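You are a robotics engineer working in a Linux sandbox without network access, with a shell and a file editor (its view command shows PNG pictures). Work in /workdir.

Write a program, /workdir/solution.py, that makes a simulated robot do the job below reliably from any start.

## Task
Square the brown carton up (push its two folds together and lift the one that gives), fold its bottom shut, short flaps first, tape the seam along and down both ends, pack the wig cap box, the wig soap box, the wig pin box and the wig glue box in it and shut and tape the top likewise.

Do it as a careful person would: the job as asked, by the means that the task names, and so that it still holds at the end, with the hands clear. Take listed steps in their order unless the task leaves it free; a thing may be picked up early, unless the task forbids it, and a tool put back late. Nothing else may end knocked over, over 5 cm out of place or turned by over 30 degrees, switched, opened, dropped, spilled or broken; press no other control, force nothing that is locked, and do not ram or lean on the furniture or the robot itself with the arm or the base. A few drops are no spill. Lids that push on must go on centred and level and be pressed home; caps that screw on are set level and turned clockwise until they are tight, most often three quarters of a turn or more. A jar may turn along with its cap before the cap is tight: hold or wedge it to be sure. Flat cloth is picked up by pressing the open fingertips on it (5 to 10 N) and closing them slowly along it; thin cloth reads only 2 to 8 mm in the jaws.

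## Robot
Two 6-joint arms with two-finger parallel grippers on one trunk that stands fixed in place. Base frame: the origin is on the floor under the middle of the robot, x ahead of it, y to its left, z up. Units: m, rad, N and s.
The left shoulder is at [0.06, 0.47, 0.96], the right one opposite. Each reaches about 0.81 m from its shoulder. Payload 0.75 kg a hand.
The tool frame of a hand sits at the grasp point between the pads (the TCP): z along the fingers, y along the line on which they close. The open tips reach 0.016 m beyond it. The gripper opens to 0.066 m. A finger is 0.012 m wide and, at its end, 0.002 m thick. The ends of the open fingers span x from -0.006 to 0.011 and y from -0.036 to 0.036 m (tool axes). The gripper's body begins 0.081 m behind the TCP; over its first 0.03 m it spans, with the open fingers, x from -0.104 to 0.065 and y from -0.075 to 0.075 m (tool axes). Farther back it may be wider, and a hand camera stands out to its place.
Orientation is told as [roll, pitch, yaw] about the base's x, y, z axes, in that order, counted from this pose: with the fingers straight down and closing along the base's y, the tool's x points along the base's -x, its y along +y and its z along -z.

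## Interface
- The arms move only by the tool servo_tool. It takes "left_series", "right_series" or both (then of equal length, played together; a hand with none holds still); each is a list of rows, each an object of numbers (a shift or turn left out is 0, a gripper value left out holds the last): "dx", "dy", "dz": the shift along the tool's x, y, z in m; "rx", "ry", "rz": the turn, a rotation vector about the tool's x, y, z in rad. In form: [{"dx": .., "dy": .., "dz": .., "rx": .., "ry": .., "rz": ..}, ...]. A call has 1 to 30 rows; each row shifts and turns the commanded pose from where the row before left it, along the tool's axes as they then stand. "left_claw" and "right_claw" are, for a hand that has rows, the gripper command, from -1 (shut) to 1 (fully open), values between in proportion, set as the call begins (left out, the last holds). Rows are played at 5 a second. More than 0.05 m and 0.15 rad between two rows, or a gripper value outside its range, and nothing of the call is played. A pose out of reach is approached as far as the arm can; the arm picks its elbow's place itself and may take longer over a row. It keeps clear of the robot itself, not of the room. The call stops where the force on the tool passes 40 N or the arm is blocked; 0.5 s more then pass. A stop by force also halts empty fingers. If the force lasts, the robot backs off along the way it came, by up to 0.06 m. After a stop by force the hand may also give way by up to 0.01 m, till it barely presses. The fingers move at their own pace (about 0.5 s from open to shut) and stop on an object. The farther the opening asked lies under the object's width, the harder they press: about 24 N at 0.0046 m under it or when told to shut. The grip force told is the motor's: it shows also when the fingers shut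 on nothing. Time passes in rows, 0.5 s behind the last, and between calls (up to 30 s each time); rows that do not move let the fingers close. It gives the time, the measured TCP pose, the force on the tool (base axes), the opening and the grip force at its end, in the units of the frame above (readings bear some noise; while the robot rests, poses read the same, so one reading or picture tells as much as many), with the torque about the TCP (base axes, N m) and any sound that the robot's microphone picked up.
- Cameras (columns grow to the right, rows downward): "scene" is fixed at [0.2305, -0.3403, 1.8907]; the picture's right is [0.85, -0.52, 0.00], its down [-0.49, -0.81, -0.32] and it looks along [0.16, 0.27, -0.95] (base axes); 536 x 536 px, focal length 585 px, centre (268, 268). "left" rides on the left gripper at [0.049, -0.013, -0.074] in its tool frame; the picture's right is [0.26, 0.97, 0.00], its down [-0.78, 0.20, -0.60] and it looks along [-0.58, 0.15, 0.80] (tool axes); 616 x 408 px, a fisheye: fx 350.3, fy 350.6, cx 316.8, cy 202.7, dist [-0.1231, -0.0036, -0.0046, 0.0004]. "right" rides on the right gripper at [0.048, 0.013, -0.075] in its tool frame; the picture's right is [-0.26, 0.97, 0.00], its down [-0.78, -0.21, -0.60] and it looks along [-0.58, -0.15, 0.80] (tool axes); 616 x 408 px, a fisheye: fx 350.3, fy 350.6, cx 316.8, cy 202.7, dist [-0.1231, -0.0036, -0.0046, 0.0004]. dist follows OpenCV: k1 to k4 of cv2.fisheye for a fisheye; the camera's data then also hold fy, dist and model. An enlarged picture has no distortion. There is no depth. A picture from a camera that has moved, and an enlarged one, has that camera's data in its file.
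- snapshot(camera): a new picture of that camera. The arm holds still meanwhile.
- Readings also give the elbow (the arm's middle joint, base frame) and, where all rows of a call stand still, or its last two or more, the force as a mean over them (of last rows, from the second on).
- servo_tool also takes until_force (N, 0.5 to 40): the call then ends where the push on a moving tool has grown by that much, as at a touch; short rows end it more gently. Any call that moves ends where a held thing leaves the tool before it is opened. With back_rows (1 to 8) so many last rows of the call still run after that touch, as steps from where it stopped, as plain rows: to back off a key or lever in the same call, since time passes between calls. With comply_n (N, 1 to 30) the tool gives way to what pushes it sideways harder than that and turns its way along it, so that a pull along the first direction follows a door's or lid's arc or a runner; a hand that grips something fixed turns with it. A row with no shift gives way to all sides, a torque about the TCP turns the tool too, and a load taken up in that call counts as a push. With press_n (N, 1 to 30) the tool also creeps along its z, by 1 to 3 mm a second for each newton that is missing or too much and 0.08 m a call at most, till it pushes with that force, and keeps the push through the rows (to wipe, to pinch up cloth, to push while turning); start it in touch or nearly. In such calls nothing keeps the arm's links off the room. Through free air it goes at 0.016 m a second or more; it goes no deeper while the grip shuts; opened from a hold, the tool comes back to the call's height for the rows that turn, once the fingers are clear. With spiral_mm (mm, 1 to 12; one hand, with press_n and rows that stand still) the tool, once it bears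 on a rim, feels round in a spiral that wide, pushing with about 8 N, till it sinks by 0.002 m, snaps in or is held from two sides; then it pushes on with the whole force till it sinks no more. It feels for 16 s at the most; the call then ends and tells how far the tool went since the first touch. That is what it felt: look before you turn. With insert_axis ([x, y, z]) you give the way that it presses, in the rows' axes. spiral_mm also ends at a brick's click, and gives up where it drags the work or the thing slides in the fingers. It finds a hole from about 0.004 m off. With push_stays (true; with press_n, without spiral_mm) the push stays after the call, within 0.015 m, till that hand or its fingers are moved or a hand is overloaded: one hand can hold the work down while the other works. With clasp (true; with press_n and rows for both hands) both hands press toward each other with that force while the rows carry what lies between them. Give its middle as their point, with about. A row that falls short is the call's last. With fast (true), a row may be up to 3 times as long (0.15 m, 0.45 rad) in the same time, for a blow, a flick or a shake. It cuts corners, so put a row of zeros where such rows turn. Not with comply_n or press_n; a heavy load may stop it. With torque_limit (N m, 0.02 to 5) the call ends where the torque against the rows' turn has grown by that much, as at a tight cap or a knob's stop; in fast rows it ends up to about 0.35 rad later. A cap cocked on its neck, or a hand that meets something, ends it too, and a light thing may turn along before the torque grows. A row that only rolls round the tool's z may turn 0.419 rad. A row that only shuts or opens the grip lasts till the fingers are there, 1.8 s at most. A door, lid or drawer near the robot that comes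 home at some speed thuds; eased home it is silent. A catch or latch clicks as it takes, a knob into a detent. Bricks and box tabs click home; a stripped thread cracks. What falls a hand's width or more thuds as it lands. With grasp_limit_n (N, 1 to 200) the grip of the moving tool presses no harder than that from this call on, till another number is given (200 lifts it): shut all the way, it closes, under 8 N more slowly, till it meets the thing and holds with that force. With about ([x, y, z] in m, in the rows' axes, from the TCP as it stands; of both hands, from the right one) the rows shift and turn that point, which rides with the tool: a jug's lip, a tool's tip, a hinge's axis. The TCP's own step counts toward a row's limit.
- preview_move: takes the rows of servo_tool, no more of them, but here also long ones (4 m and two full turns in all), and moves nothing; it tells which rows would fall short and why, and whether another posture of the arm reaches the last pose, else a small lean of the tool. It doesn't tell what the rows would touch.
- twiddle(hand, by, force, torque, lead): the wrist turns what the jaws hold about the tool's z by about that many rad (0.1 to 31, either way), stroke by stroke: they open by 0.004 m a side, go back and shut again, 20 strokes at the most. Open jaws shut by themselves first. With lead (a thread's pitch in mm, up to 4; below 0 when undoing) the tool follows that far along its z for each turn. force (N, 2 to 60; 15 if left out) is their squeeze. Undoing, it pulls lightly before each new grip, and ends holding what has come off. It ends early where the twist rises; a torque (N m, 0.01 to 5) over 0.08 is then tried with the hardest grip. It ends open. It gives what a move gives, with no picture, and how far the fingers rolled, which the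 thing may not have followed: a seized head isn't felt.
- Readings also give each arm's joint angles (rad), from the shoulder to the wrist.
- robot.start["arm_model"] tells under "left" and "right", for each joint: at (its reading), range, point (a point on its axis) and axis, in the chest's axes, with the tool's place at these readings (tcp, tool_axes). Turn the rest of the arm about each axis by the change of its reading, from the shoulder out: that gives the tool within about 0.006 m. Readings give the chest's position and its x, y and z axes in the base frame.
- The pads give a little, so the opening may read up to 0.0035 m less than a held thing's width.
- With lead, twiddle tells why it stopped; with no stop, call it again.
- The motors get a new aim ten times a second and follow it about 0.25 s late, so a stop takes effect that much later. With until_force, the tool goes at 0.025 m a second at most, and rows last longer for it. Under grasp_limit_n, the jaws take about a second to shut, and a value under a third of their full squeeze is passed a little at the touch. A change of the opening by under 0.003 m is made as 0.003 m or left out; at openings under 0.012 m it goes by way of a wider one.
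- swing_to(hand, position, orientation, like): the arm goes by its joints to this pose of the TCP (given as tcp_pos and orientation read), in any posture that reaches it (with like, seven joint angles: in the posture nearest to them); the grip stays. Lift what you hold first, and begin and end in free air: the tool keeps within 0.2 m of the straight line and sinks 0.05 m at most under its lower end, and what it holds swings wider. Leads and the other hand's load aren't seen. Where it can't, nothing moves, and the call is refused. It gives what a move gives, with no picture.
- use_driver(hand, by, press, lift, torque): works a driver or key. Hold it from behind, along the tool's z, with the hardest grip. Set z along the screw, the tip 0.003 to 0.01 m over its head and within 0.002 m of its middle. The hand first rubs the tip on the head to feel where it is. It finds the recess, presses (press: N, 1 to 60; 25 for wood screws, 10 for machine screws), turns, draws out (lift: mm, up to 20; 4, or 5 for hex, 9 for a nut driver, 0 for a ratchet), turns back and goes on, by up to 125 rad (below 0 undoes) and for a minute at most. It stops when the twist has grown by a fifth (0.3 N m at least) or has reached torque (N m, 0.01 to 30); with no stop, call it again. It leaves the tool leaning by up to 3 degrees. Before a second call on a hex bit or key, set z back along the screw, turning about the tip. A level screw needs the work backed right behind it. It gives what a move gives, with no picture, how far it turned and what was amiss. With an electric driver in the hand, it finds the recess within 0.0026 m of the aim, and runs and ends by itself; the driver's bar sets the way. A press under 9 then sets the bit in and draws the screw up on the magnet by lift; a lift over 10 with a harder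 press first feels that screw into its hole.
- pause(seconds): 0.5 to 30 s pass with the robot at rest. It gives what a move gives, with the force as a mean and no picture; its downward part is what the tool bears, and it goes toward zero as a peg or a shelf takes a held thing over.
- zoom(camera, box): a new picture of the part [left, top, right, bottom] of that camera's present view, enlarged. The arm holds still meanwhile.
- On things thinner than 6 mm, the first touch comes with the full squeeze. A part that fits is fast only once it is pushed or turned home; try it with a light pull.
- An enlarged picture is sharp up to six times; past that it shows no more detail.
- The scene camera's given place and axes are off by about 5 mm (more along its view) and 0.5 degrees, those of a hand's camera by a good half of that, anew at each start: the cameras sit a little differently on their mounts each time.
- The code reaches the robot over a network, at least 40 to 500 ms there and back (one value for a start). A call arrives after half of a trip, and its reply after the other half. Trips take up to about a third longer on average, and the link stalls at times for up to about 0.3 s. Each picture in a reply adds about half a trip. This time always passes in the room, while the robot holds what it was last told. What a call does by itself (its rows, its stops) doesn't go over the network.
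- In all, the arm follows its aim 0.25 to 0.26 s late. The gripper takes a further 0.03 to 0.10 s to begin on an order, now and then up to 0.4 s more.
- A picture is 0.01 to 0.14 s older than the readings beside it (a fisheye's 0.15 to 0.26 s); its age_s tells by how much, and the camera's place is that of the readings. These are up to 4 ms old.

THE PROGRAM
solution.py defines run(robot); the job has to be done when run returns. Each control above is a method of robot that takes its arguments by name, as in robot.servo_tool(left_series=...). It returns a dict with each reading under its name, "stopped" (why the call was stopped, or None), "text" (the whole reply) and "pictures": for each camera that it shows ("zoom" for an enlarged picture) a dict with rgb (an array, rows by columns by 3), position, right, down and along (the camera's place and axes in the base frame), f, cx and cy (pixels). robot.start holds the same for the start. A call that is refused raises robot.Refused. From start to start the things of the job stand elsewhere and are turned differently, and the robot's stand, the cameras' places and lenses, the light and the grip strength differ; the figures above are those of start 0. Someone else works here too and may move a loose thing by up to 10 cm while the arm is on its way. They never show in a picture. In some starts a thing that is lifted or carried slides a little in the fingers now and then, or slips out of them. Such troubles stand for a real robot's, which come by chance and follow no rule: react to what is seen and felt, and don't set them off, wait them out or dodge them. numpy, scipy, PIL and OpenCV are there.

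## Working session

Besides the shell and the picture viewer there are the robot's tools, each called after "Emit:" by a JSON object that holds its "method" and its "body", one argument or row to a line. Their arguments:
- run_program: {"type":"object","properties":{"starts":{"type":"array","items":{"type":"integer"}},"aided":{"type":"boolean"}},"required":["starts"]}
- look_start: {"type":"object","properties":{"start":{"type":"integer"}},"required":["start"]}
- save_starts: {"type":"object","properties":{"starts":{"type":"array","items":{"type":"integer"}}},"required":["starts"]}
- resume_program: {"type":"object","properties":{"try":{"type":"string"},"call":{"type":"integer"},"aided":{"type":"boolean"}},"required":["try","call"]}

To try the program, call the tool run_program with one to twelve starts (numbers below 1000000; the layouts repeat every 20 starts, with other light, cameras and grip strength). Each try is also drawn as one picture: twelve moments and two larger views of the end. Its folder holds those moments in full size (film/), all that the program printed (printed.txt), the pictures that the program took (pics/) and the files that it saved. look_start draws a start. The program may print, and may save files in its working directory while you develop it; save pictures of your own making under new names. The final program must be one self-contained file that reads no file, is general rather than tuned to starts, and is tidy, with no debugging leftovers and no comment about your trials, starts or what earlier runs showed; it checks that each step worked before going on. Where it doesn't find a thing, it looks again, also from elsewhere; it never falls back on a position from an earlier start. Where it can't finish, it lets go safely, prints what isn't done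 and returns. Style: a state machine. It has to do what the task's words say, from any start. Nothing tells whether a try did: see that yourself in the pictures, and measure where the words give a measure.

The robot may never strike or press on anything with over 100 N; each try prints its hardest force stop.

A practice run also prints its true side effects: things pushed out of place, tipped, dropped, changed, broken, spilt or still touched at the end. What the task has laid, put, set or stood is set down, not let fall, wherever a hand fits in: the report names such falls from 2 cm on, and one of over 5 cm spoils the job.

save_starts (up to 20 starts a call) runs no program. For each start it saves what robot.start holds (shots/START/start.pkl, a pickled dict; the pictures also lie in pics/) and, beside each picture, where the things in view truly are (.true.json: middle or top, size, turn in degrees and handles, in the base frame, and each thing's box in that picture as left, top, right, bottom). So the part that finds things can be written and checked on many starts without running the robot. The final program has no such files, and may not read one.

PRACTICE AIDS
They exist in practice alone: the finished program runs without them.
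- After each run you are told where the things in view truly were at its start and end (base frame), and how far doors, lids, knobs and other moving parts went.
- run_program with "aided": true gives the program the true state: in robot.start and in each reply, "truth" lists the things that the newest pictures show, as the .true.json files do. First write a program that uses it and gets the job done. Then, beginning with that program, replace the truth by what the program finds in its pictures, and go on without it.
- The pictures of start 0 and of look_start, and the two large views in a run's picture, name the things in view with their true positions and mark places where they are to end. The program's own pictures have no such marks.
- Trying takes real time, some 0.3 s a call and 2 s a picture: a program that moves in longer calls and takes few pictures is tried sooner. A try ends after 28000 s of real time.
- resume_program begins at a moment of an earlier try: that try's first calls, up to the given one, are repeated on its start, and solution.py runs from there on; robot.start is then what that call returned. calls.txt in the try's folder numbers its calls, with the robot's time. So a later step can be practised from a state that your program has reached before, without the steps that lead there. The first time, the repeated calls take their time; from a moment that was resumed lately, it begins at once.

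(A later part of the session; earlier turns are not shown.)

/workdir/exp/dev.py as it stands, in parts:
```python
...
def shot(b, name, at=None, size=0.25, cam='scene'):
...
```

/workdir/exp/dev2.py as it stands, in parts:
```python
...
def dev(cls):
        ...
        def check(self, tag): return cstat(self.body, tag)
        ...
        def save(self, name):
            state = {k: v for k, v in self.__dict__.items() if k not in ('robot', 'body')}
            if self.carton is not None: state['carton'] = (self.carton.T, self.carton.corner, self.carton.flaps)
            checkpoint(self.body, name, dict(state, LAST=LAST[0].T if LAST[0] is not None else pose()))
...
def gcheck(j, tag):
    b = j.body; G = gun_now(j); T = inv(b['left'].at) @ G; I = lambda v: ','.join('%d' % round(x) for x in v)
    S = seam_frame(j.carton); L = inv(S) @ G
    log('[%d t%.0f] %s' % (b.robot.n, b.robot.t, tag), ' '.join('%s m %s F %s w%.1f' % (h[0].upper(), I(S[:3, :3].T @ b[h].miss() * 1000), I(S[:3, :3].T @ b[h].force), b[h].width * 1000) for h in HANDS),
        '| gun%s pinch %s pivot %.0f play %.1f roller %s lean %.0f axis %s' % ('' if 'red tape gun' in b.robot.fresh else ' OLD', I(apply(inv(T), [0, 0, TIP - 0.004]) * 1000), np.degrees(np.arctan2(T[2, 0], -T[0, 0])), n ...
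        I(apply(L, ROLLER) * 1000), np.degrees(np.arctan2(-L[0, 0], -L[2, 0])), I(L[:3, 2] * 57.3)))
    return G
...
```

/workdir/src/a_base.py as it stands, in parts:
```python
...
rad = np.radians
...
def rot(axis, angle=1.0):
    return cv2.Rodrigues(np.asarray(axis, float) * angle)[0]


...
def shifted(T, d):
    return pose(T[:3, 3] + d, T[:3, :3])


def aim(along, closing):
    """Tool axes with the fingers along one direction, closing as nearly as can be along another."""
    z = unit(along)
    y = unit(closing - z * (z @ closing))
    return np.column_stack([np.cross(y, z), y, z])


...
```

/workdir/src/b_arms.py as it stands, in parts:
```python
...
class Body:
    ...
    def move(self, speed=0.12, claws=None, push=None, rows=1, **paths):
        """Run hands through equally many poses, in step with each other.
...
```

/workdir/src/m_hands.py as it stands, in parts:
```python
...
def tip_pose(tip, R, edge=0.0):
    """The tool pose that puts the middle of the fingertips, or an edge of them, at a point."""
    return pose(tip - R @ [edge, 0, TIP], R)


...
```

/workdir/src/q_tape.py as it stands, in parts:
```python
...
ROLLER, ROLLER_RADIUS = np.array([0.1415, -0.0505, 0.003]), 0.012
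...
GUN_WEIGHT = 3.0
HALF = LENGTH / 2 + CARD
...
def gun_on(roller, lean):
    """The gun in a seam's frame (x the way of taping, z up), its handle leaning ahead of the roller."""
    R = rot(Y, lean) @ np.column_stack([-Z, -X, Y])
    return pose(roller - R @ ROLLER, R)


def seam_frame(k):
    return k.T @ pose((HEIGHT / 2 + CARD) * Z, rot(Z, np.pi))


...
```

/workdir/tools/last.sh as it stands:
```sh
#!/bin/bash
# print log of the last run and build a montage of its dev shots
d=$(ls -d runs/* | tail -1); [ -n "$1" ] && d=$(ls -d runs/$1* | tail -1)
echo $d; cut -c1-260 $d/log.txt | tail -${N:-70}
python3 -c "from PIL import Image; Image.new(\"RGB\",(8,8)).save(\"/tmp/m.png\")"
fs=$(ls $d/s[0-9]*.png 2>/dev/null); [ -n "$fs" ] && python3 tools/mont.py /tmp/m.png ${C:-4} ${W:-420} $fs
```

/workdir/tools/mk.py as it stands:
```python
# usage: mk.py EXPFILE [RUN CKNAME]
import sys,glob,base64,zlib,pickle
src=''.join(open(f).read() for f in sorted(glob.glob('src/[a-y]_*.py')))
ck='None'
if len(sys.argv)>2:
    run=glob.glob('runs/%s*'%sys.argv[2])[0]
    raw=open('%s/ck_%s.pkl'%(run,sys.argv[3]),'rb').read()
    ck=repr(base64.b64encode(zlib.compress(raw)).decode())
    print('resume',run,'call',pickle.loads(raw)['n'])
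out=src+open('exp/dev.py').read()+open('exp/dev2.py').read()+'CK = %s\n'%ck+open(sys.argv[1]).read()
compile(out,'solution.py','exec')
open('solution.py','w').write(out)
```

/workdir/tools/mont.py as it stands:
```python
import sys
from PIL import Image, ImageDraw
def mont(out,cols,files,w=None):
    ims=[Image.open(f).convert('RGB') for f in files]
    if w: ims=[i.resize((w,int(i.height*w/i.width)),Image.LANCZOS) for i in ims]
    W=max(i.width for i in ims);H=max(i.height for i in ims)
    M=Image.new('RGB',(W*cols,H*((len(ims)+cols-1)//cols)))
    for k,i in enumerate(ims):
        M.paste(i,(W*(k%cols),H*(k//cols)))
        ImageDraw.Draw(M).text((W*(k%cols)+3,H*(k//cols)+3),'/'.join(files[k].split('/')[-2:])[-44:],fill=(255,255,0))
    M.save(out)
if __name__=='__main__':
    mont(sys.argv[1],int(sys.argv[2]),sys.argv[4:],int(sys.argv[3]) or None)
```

View /tmp/m.png

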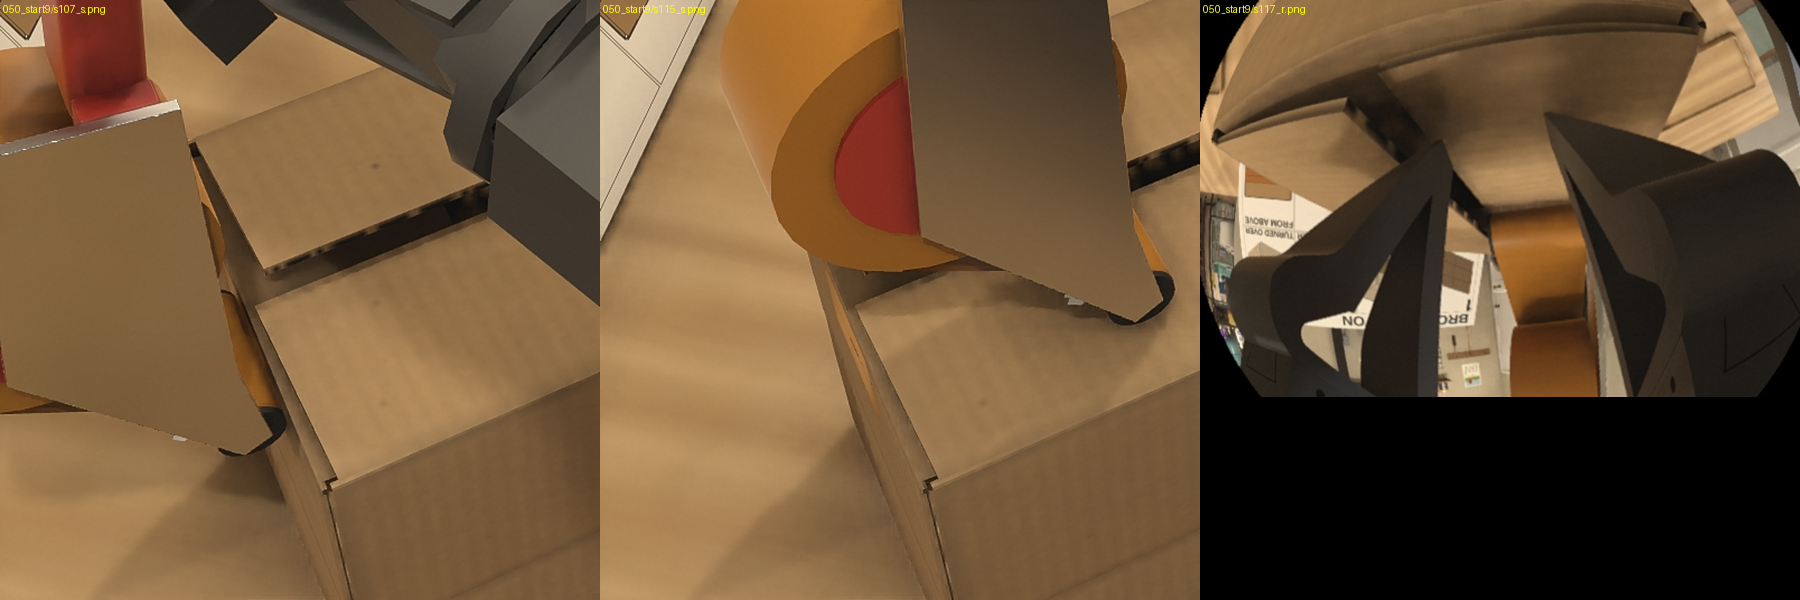

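```bash
cd /workdir
cat > exp/t4.py <<'EOF'
def run(robot):
    j = dev(Taper)(robot); b = j.body; r = j.robot
    S = seam_frame(j.carton); t, n = S[:3, 0], S[:3, 1]; E = HALF + ROLLER_RADIUS; W = GUN_WEIGHT * Z
    r.snapshot(camera='scene')
    dy = -0.003
    P = lambda s, z, lean=0: S @ gun_on(np.array([s, dy, z]), rad(lean)) @ j.hold
    def go(s, z, lean, Ft, Fz, sp=0.04):
        b.move(sp, left=P(s, z, lean), push=dict(left=W + Ft * t - Fz * Z), rows=2); j.gcheck('%d,%d,%d F%g,%g' % (s * 1000, z * 1000, lean, Ft, Fz))
    def look(tag, at=-0.1):
        shot(b, 's', S[:3, 3] + at * t, 0.14); r.snapshot(camera='scene'); j.check('')
    go(-E - 0.005, -0.055, 0, 0, 0); go(-E + 0.028, -0.055, 0, 4, 0)
    for z in (-0.04, -0.025, -0.005): go(-E + 0.028, z, 0, 4, 0)
    go(-E + 0.024, 0.016, 0, 2, 0); go(-E + 0.03, 0.016, 0, 1, 3); go(-0.08, 0.012, 0, 0, 8); go(-0.05, 0.012, 3, 0, 8); go(-0.02, 0.012, 5, 0, 8)
    look('top')
    up = shifted(b['right'].goal, 0.03 * Z)
    b.move(0.06, right=up, push=dict(right=0 * Z)); j.check('right off')
    side = S @ tip_pose(np.array([0.03, 0.056, 0.0]), rot(Y, rad(20)) @ rot(X, rad(-25)) @ aim(-Z, -Y))
    b.move(0.1, right=[shifted(up, 0.03 * n + 0.01 * Z), shifted(side, 0.025 * Z)], claws=dict(right=0.0))
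    b.move(0.04, right=shifted(side, 0.004 * Z), push=dict(right=-8 * Z)); j.check('side')
    j.save('side')
    go(0.02, 0.01, 15, 0, 7); go(0.06, 0.004, 28, 0, 6); go(0.09, -0.002, 40, 0, 6); go(0.115, -0.006, 50, 0, 5); go(0.125, -0.012, 52, -1, 4)
    go(0.12, -0.02, 52, -3, 1); go(0.115, -0.03, 52, -4, 0); go(0.115, -0.045, 52, -4, 0); go(0.115, -0.055, 52, -4, 0)
    look('end', 0.1)
    go(0.15, -0.05, 52, 0, 0); go(0.16, 0.05, 45, 0, 0)
    b.move(0.06, right=shifted(side, 0.06 * Z), push=dict(right=0 * Z)); j.check('right off')
    b.move(0.12, left=P(-0.1, 0.1, 0)); look('after', 0.05)
    j.save('taped')
    V = S @ tip_pose(np.array([0.17, 0.0, 0.05]), rot(Y, rad(35)) @ aim(-Z, -Y))
    b.move(right=V); shot(b, 'r', cam='right'); j.check('')
EOF
python3 tools/mk.py exp/t4.py 049 ready
```

```text
resume runs/049_start9 call 97
```

Emit:
{"method": "resume_program", "body": {
  "try": "049_start9",
  "call": 97,
  "aided": true
}}

```text
start 9: the program crashed; ended at 213 s after 28 calls; force stops 0; side effects: pc gun is still touched; carton back bottom is still touched; picture: runs/051_start9/film.png
truly, at the start (base frame, m): brown carton middle [0.4, 0.165, 0.742], turned -90.0 degrees; wig cap box middle [0.278, -0.202, 0.761], turned -97.0 degrees; brown carton inside top [0.355, 0.165, 0.818], turned -90.0 degrees; wig soap box middle [0.364, -0.209, 0.76], turned -95.0 degrees; wig pin box middle [0.446, -0.216, 0.758], turned -94.0 degrees; wig glue box middle [0.517, -0.222, 0.759], turned -92.0 degrees; brown carton left bottom flap middle [0.315, 0.2, 0.748], turned to 0.0 degrees (shut 90.0, open 0.0); brown carton front bottom flap middle [0.311, 0.165, 0.742], turned to 0.0 degrees (shut 90.0, open 0.0); brown carton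 left wall middle [0.4, 0.2, 0.748], turned to 2.0 degrees (shut 90.0, open 0.0); brown carton back bottom flap middle [0.311, 0.015, 0.751], turned to 0.0 degrees (shut 90.0, open 0.0); order tray middle [0.398, -0.212, 0.745], turned -95.0 degrees; brown carton back wall middle [0.4, 0.015, 0.751], turned to 178.0 degrees (shut 90.0, open 0.0); brown carton left top flap middle [0.485, 0.2, 0.748], turned to 0.0 degrees (shut 90.0, open 0.0); brown carton front top flap middle [0.489, 0.165, 0.742], turned to 0.0 degrees (shut 90.0, open 0.0); brown carton back top flap middle [0.489, 0.015, 0.751], turned to 0.0 degrees (shut 90.0, open 0.0); red tape gun middle [0.401, 0.418, 0.773], turned -4.0 degrees
truly, at the end (base frame, m): brown carton middle [0.316, 0.183, 0.866], turned -138.0 degrees; wig cap box middle [0.278, -0.202, 0.761], turned -97.0 degrees; brown carton inside top [0.368, 0.126, 0.911], turned -138.0 degrees; wig soap box middle [0.364, -0.209, 0.76], turned -95.0 degrees; wig pin box middle [0.446, -0.216, 0.758], turned -94.0 degrees; wig glue box middle [0.517, -0.222, 0.759], turned -92.0 degrees; brown carton back bottom flap middle [0.389, 0.093, 0.917], turned to 90.4 degrees (shut 90.0, open 0.0); brown carton right bottom flap middle [0.312, 0.074, 0.91], turned to 94.5 degrees (shut 90.0, open 0.0); brown carton back wall middle [0.415, 0.065, 0.866], turned to 92.5 degrees (shut 90.0, open 0.0); brown carton front bottom flap middle [0.342, 0.155, 0.917], turned to 90.4 degrees (shut 90.0, open 0.0); brown carton right wall middle [0.282, 0.049, 0.866], turned to 87.5 degrees (shut 90.0, open 0.0); brown carton left bottom flap middle [0.419, 0.175, 0.911], turned to 92.8 degrees (shut 90.0, open 0.0); red tape gun middle [0.198,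 -0.001, 1.032], turned 52.0 degrees; brown carton left wall middle [0.449, 0.199, 0.866], turned to 87.5 degrees (shut 90.0, open 0.0); brown carton right top flap middle [0.282, 0.049, 0.781], turned to -0.0 degrees (shut 90.0, open 0.0); brown carton front top flap middle [0.319, 0.18, 0.778], turned to 6.2 degrees (shut 90.0, open 0.0)
truly, parts that move: brown carton left bottom flap turns from 90 (shut) to 0 (open) degrees: 0 at the start, 0 to 92.8 on the way, 92.8 at the end; brown carton front bottom flap turns from 90 (shut) to 0 (open) degrees: 0 at the start, 0 to 90.4 on the way, 90.4 at the end; brown carton left wall turns from 90 (shut) to 0 (open) degrees: 2 at the start, 2 to 87.5 on the way, 87.5 at the end; brown carton back bottom flap turns from 90 (shut) to 0 (open) degrees: 0 at the start, 0 to 90.4 on the way, 90.4 at the end; brown carton back wall turns from 90 (shut) to 0 (open) degrees: 178 at the start, 92.5 to 178 on the way, 92.5 at the end; brown carton left top flap turns from 90 (shut) to 0 (open) degrees: 0 at the start, 0 to 0 on the way, 0 at the end; brown carton front top flap turns from 90 (shut) to 0 (open) degrees: 0 at the start, 0 to 6.7 on the way, 6.2 at the end; brown carton back top flap turns from 90 (shut) to 0 (open) degrees: 0 at the start, -2.7 to 0 on the way, -2.6 at the end
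Traceback (most recent call last):
  File "solution.py", line 1005, in run
    go(0.15, -0.05, 52, 0, 0); go(0.16, 0.05, 45, 0, 0)
                               ~~^^^^^^^^^^^^^^^^^^^^^^
  File "solution.py", line 989, in go
    b.move(sp, left=P(s, z, lean), push=dict(left=W + Ft * t - Fz * Z), rows=2); j.gcheck('%d,%d,%d F%g,%g' % (s * 1000, z * 1000, lean, Ft, Fz))
    ~~~~~~^^^^^^^^^^^^^^^^^^^^^^^^^^^^^^^^^^^^^^^^^^^^^^^^^^^^^^^^^^^^^^^^^^^^^
  File "solution.py", line 271, in move
    raise Trouble("the %s arm can't go through %s %s" % (hand, T[:3, 3].round(2), q.round(2)))
<run_path>.Trouble: the left arm can't go through [ 0.12 -0.09  1.08] [-1.77  0.86  0.48  1.1   1.77 -0.25]
```

```bash
cd /workdir; C=2 W=800 tools/last.sh
```

```text
runs/051_start9
[99 t174] -130,-55,0 F0,0 L m -1,0,1 F -9,17,3 w21.7 R m 0,-5,-2 F -1,-3,23 w65.0 | gun pinch -98,-18,11 pivot 129 play -3.9 roller -132,2,-51 lean 0 axis -1,57,1
  .. call 100 servo_tool ['heard: rip']
[100 t176] -97,-55,0 F4,0 L m -2,-1,1 F -13,17,3 w22.0 R m 0,-5,-2 F 0,-2,23 w65.3 | gun pinch -99,-18,13 pivot 129 play -0.4 roller -126,-1,-53 lean 6 axis 6,57,1
  .. call 101 servo_tool ['heard: rip']
[101 t177] -97,-40,0 F4,0 L m 1,-1,3 F -1,-7,-14 w22.3 R m 0,-5,-2 F 0,-2,23 w65.3 | gun pinch -99,-19,12 pivot 128 play 0.1 roller -125,9,-37 lean 6 axis 0,57,3
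[102 t178] -97,-25,0 F4,0 L m 1,-1,2 F 1,-15,-16 w22.3 R m 0,-5,-2 F -1,-1,24 w65.3 | gun pinch -99,-19,12 pivot 127 play 0.3 roller -124,9,-23 lean 6 axis 0,57,3
  .. call 103 servo_tool ['heard: rip']
[103 t179] -97,-5,0 F4,0 L m 1,-1,4 F 1,-15,-15 w22.3 R m 0,-5,-2 F 0,-2,24 w65.3 | gun pinch -100,-18,12 pivot 127 play 1.1 roller -125,9,-2 lean 7 axis 2,57,3
[104 t180] -101,16,0 F2,0 L m 4,-1,2 F 6,-15,-18 w21.7 R m 0,-5,-2 F -1,-2,22 w65.5 | gun pinch -101,-17,12 pivot 127 play -3.6 roller -97,8,18 lean 0 axis 2,57,3
[105 t182] -95,16,0 F1,3 L m 2,0,-2 F -6,14,8 w21.7 R m 0,-5,-2 F 0,-1,23 w65.5 | gun pinch -100,-18,12 pivot 127 play -3.5 roller -93,9,16 lean -0 axis 0,57,3
  .. call 106 servo_tool ['heard: rip']
[106 t183] -80,12,0 F0,8 L m -2,0,-2 F -7,15,15 w21.7 R m 0,-5,-2 F 0,-1,22 w65.8 | gun pinch -100,-17,12 pivot 127 play -3.5 roller -82,8,11 lean 0 axis 2,57,3
  .. call 107 servo_tool ['heard: rip']
[107 t185] -50,12,3 F0,8 L m -3,0,-1 F -4,14,15 w21.7 R m 0,-5,-2 F 4,0,21 w65.8 | gun pinch -101,-17,13 pivot 127 play -3.7 roller -53,10,11 lean 3 axis -1,57,3
  .. call 108 servo_tool ['heard: rip']
[108 t186] -20,12,5 F0,8 L m -2,0,0 F -3,13,15 w21.7 R m 0,-5,-2 F 4,0,20 w65.8 | gun pinch -102,-17,13 pivot 128 play -3.9 roller -21,5,10 lean 5 axis 3,57,2
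[110 t186]  L 389,146,1186 m 2,2,0 F 11,-8,16 w22 R 312,72,939 m -3,4,-2 F -3,-3,20 w66
     carton 366,123,866 ex az42 el-0 ez 0,0,-100 corner 87.4 bottom 90,93,90,94 top 5,0,-3,0 (err 1 n9)
[111 t189] right off L 388,145,1186 m 1,1,0 F 10,-7,14 w22 R 313,68,971 m -2,0,-1 F 1,-2,-10 w66
     carton 368,121,866 ex az42 el-0 ez 0,0,-100 corner 87.4 bottom 90,93,90,94 top 4,0,-3,0 (err 1 n9)
[113 t192] side L 388,146,1186 m 1,2,-1 F 7,-5,11 w22 R 381,55,942 m -1,2,4 F 9,10,30 w0
     carton 366,124,866 ex az42 el-0 ez 0,0,-100 corner 87.4 bottom 90,93,90,94 top 6,0,-3,0 (err 1 n9)
== checkpoint side 113
  .. call 114 servo_tool ['heard: rip']
[114 t195] 20,10,15 F0,7 L m -4,3,2 F -6,-9,-2 w21.7 R m -1,-3,4 F -9,-1,28 w0.0 | gun pinch -104,-16,13 pivot 129 play -2.5 roller 2,4,11 lean 18 axis 1,57,1
[115 t198] 60,4,28 F0,6 L m -24,5,0 F -22,-17,-7 w22.9 R m 0,-4,4 F 11,3,23 w0.0 | gun pinch -107,-15,14 pivot 129 play 2.4 roller -6,-1,18 lean 39 axis -1,57,0
[116 t202] 90,-2,40 F0,6 L m -2,2,-2 F -15,-13,-4 w22.9 R m -1,-3,4 F 15,2,21 w0.0 | gun pinch -113,-15,15 pivot 136 play 2.0 roller 52,-28,10 lean 49 axis -2,57,-5
[117 t204] 115,-6,50 F0,5 L m -1,2,-3 F -20,-15,-5 w22.9 R m -1,-3,4 F 13,2,21 w0.0 | gun pinch -114,-14,14 pivot 136 play 2.5 roller 81,-28,11 lean 59 axis -3,57,-5
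[118 t206] 125,-12,52 F-1,4 L m -4,1,1 F -25,-18,-5 w22.9 R m -1,-3,4 F 12,3,21 w0.0 | gun pinch -114,-14,13 pivot 136 play 2.0 roller 89,-30,10 lean 61 axis -4,57,-5
[119 t207] 120,-20,52 F-3,1 L m -6,0,15 F 26,18,8 w22.9 R m -1,-3,4 F 12,2,21 w0.0 | gun pinch -113,-14,15 pivot 135 play 2.3 roller 86,-28,11 lean 60 axis -3,57,-4
[120 t208] 115,-30,52 F-4,0 L m -11,1,22 F 25,16,11 w22.9 R m -1,-3,4 F 11,1,20 w0.0 | gun pinch -114,-15,14 pivot 136 play 1.7 roller 75,-27,9 lean 60 axis -4,57,-4
[121 t209] 115,-45,52 F-4,0 L m -12,2,26 F 20,15,11 w24.1 R m -1,-3,4 F 12,2,21 w0.0 | gun pinch -114,-14,14 pivot 138 play 4.1 roller 66,-36,10 lean 63 axis -3,57,-9
[122 t210] 115,-55,52 F-4,0 L m -12,2,27 F 15,10,11 w24.9 R m -1,-3,4 F 11,1,22 w0.0 | gun pinch -114,-13,14 pivot 140 play 6.8 roller 60,-44,13 lean 66 axis -3,56,-13
[124 t210]  L 157,-67,1073 m 10,6,27 F -4,-18,11 w25 R 381,56,942 m -1,2,4 F -7,-8,22 w0
     carton 365,124,866 ex az42 el-0 ez 0,0,-100 corner 87.5 bottom 90,93,90,94 top 6,0,-3,0 (err 1 n9)
  .. call 125 servo_tool ['heard: snap']
[125 t212] 150,-50,52 F0,0 L m -4,0,14 F -27,-18,-4 w25.5 R m -1,-3,4 F -1,1,25 w0.0 | gun pinch -115,-12,13 pivot 141 play 8.6 roller 98,-53,14 lean 68 axis -3,55,-17
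```

View /tmp/m.png

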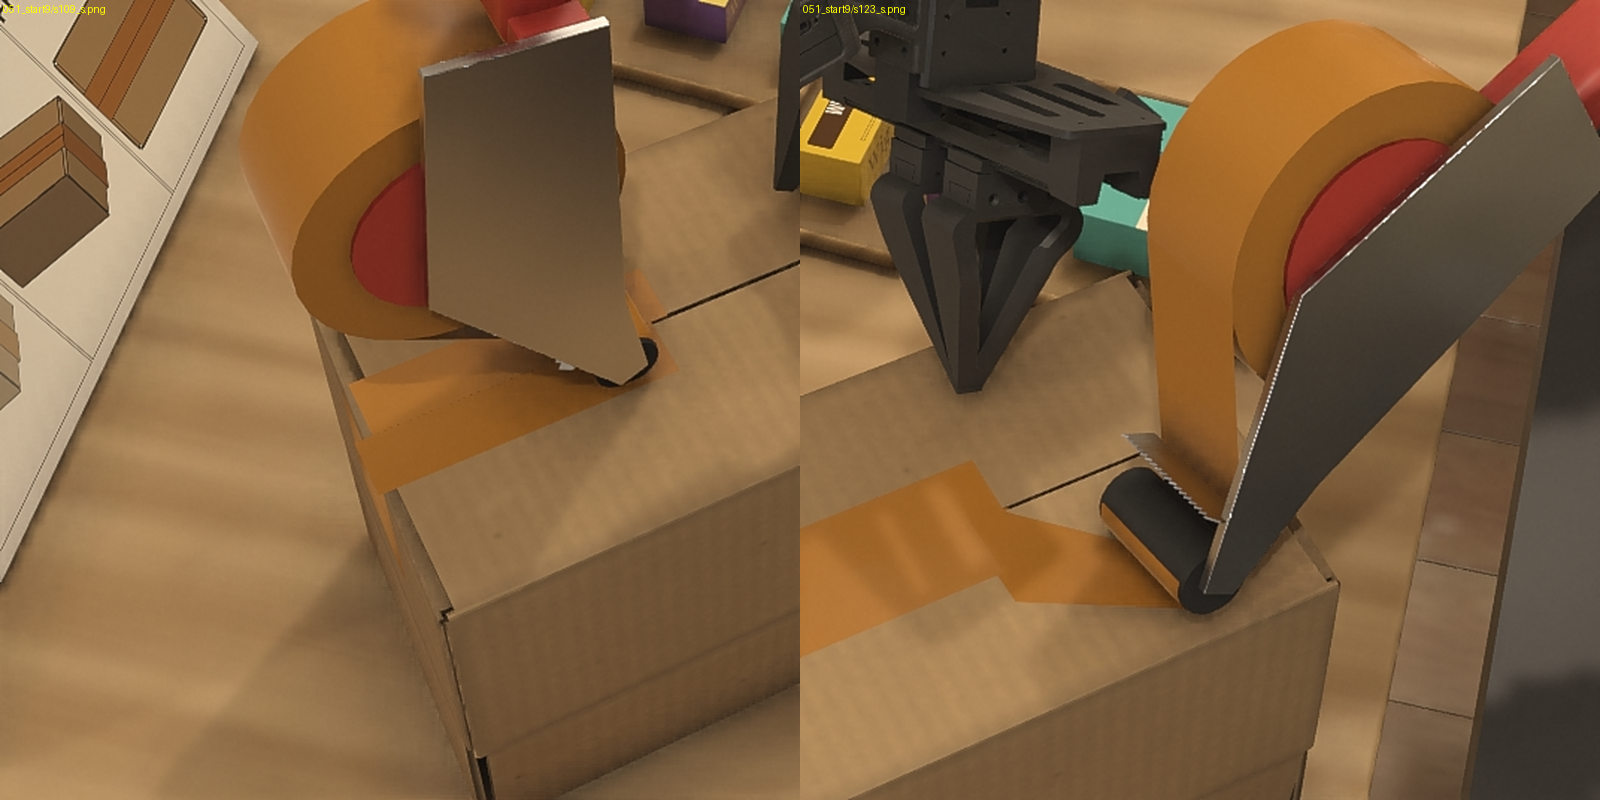

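```bash
cd /workdir
python3 -c "
from PIL import Image
a=Image.open('runs/051_start9/film.png');print(a.size); a.crop((0,a.height-640,a.width,a.height)).save('/tmp/m.png')"
```

```text
(1280, 1000)
```

View /tmp/m.png

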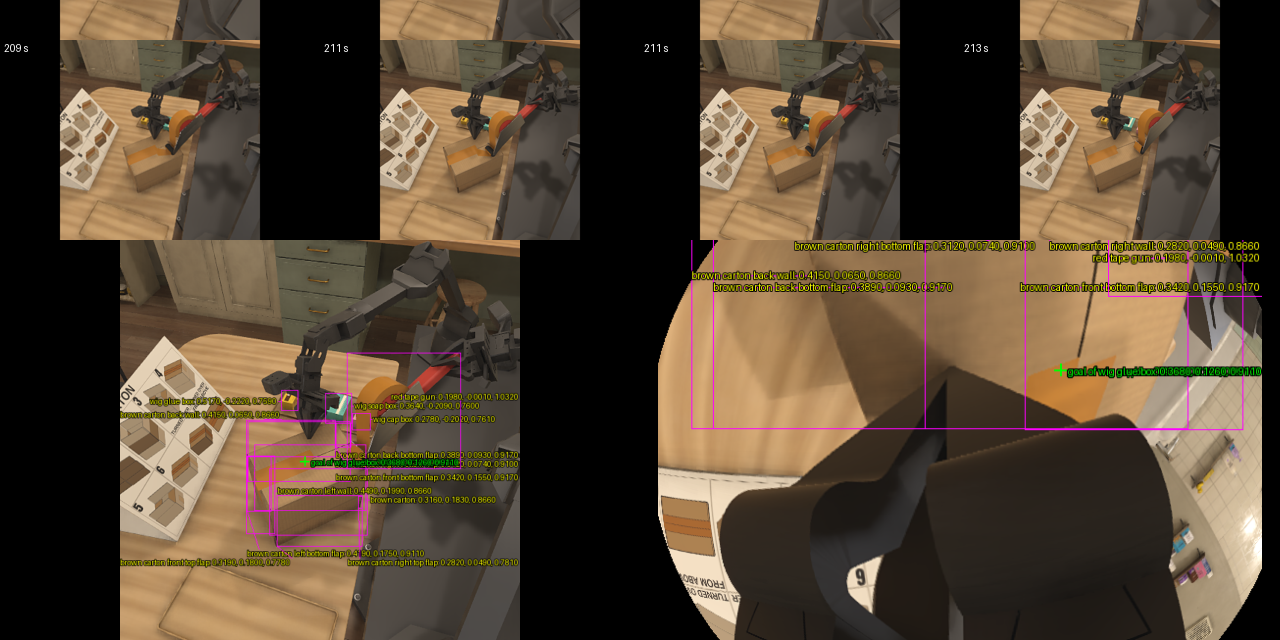

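```bash
cd /workdir; ls; ls src exp tools; wc -l src/*.py
```

```text
exp
pics
runs
shots
solution.py
src
start0
tools
exp:
c1.py
c2.py
dev.py
dev2.py
e1.py
e2.py
e3.py
e4.py
e5.py
e6.py
e7.py
e8.py
e9.py
f1.py
f2.py
f3.py
g1.py
g2.py
g3.py
g4.py
h1.py
ident.py
p1.py
r1.py
r2.py
r3.py
r4.py
t1.py
t2.py
t3.py
t4.py

src:
a_base.py
b_arms.py
c_carton.py
d_plan.py
m_hands.py
p_flaps.py
q_tape.py

tools:
hist.py
last.sh
lay.py
mk.py
mont.py
rect.py
  129 src/a_base.py
  183 src/b_arms.py
   63 src/c_carton.py
  182 src/d_plan.py
   68 src/m_hands.py
  128 src/p_flaps.py
   68 src/q_tape.py
  821 total
```

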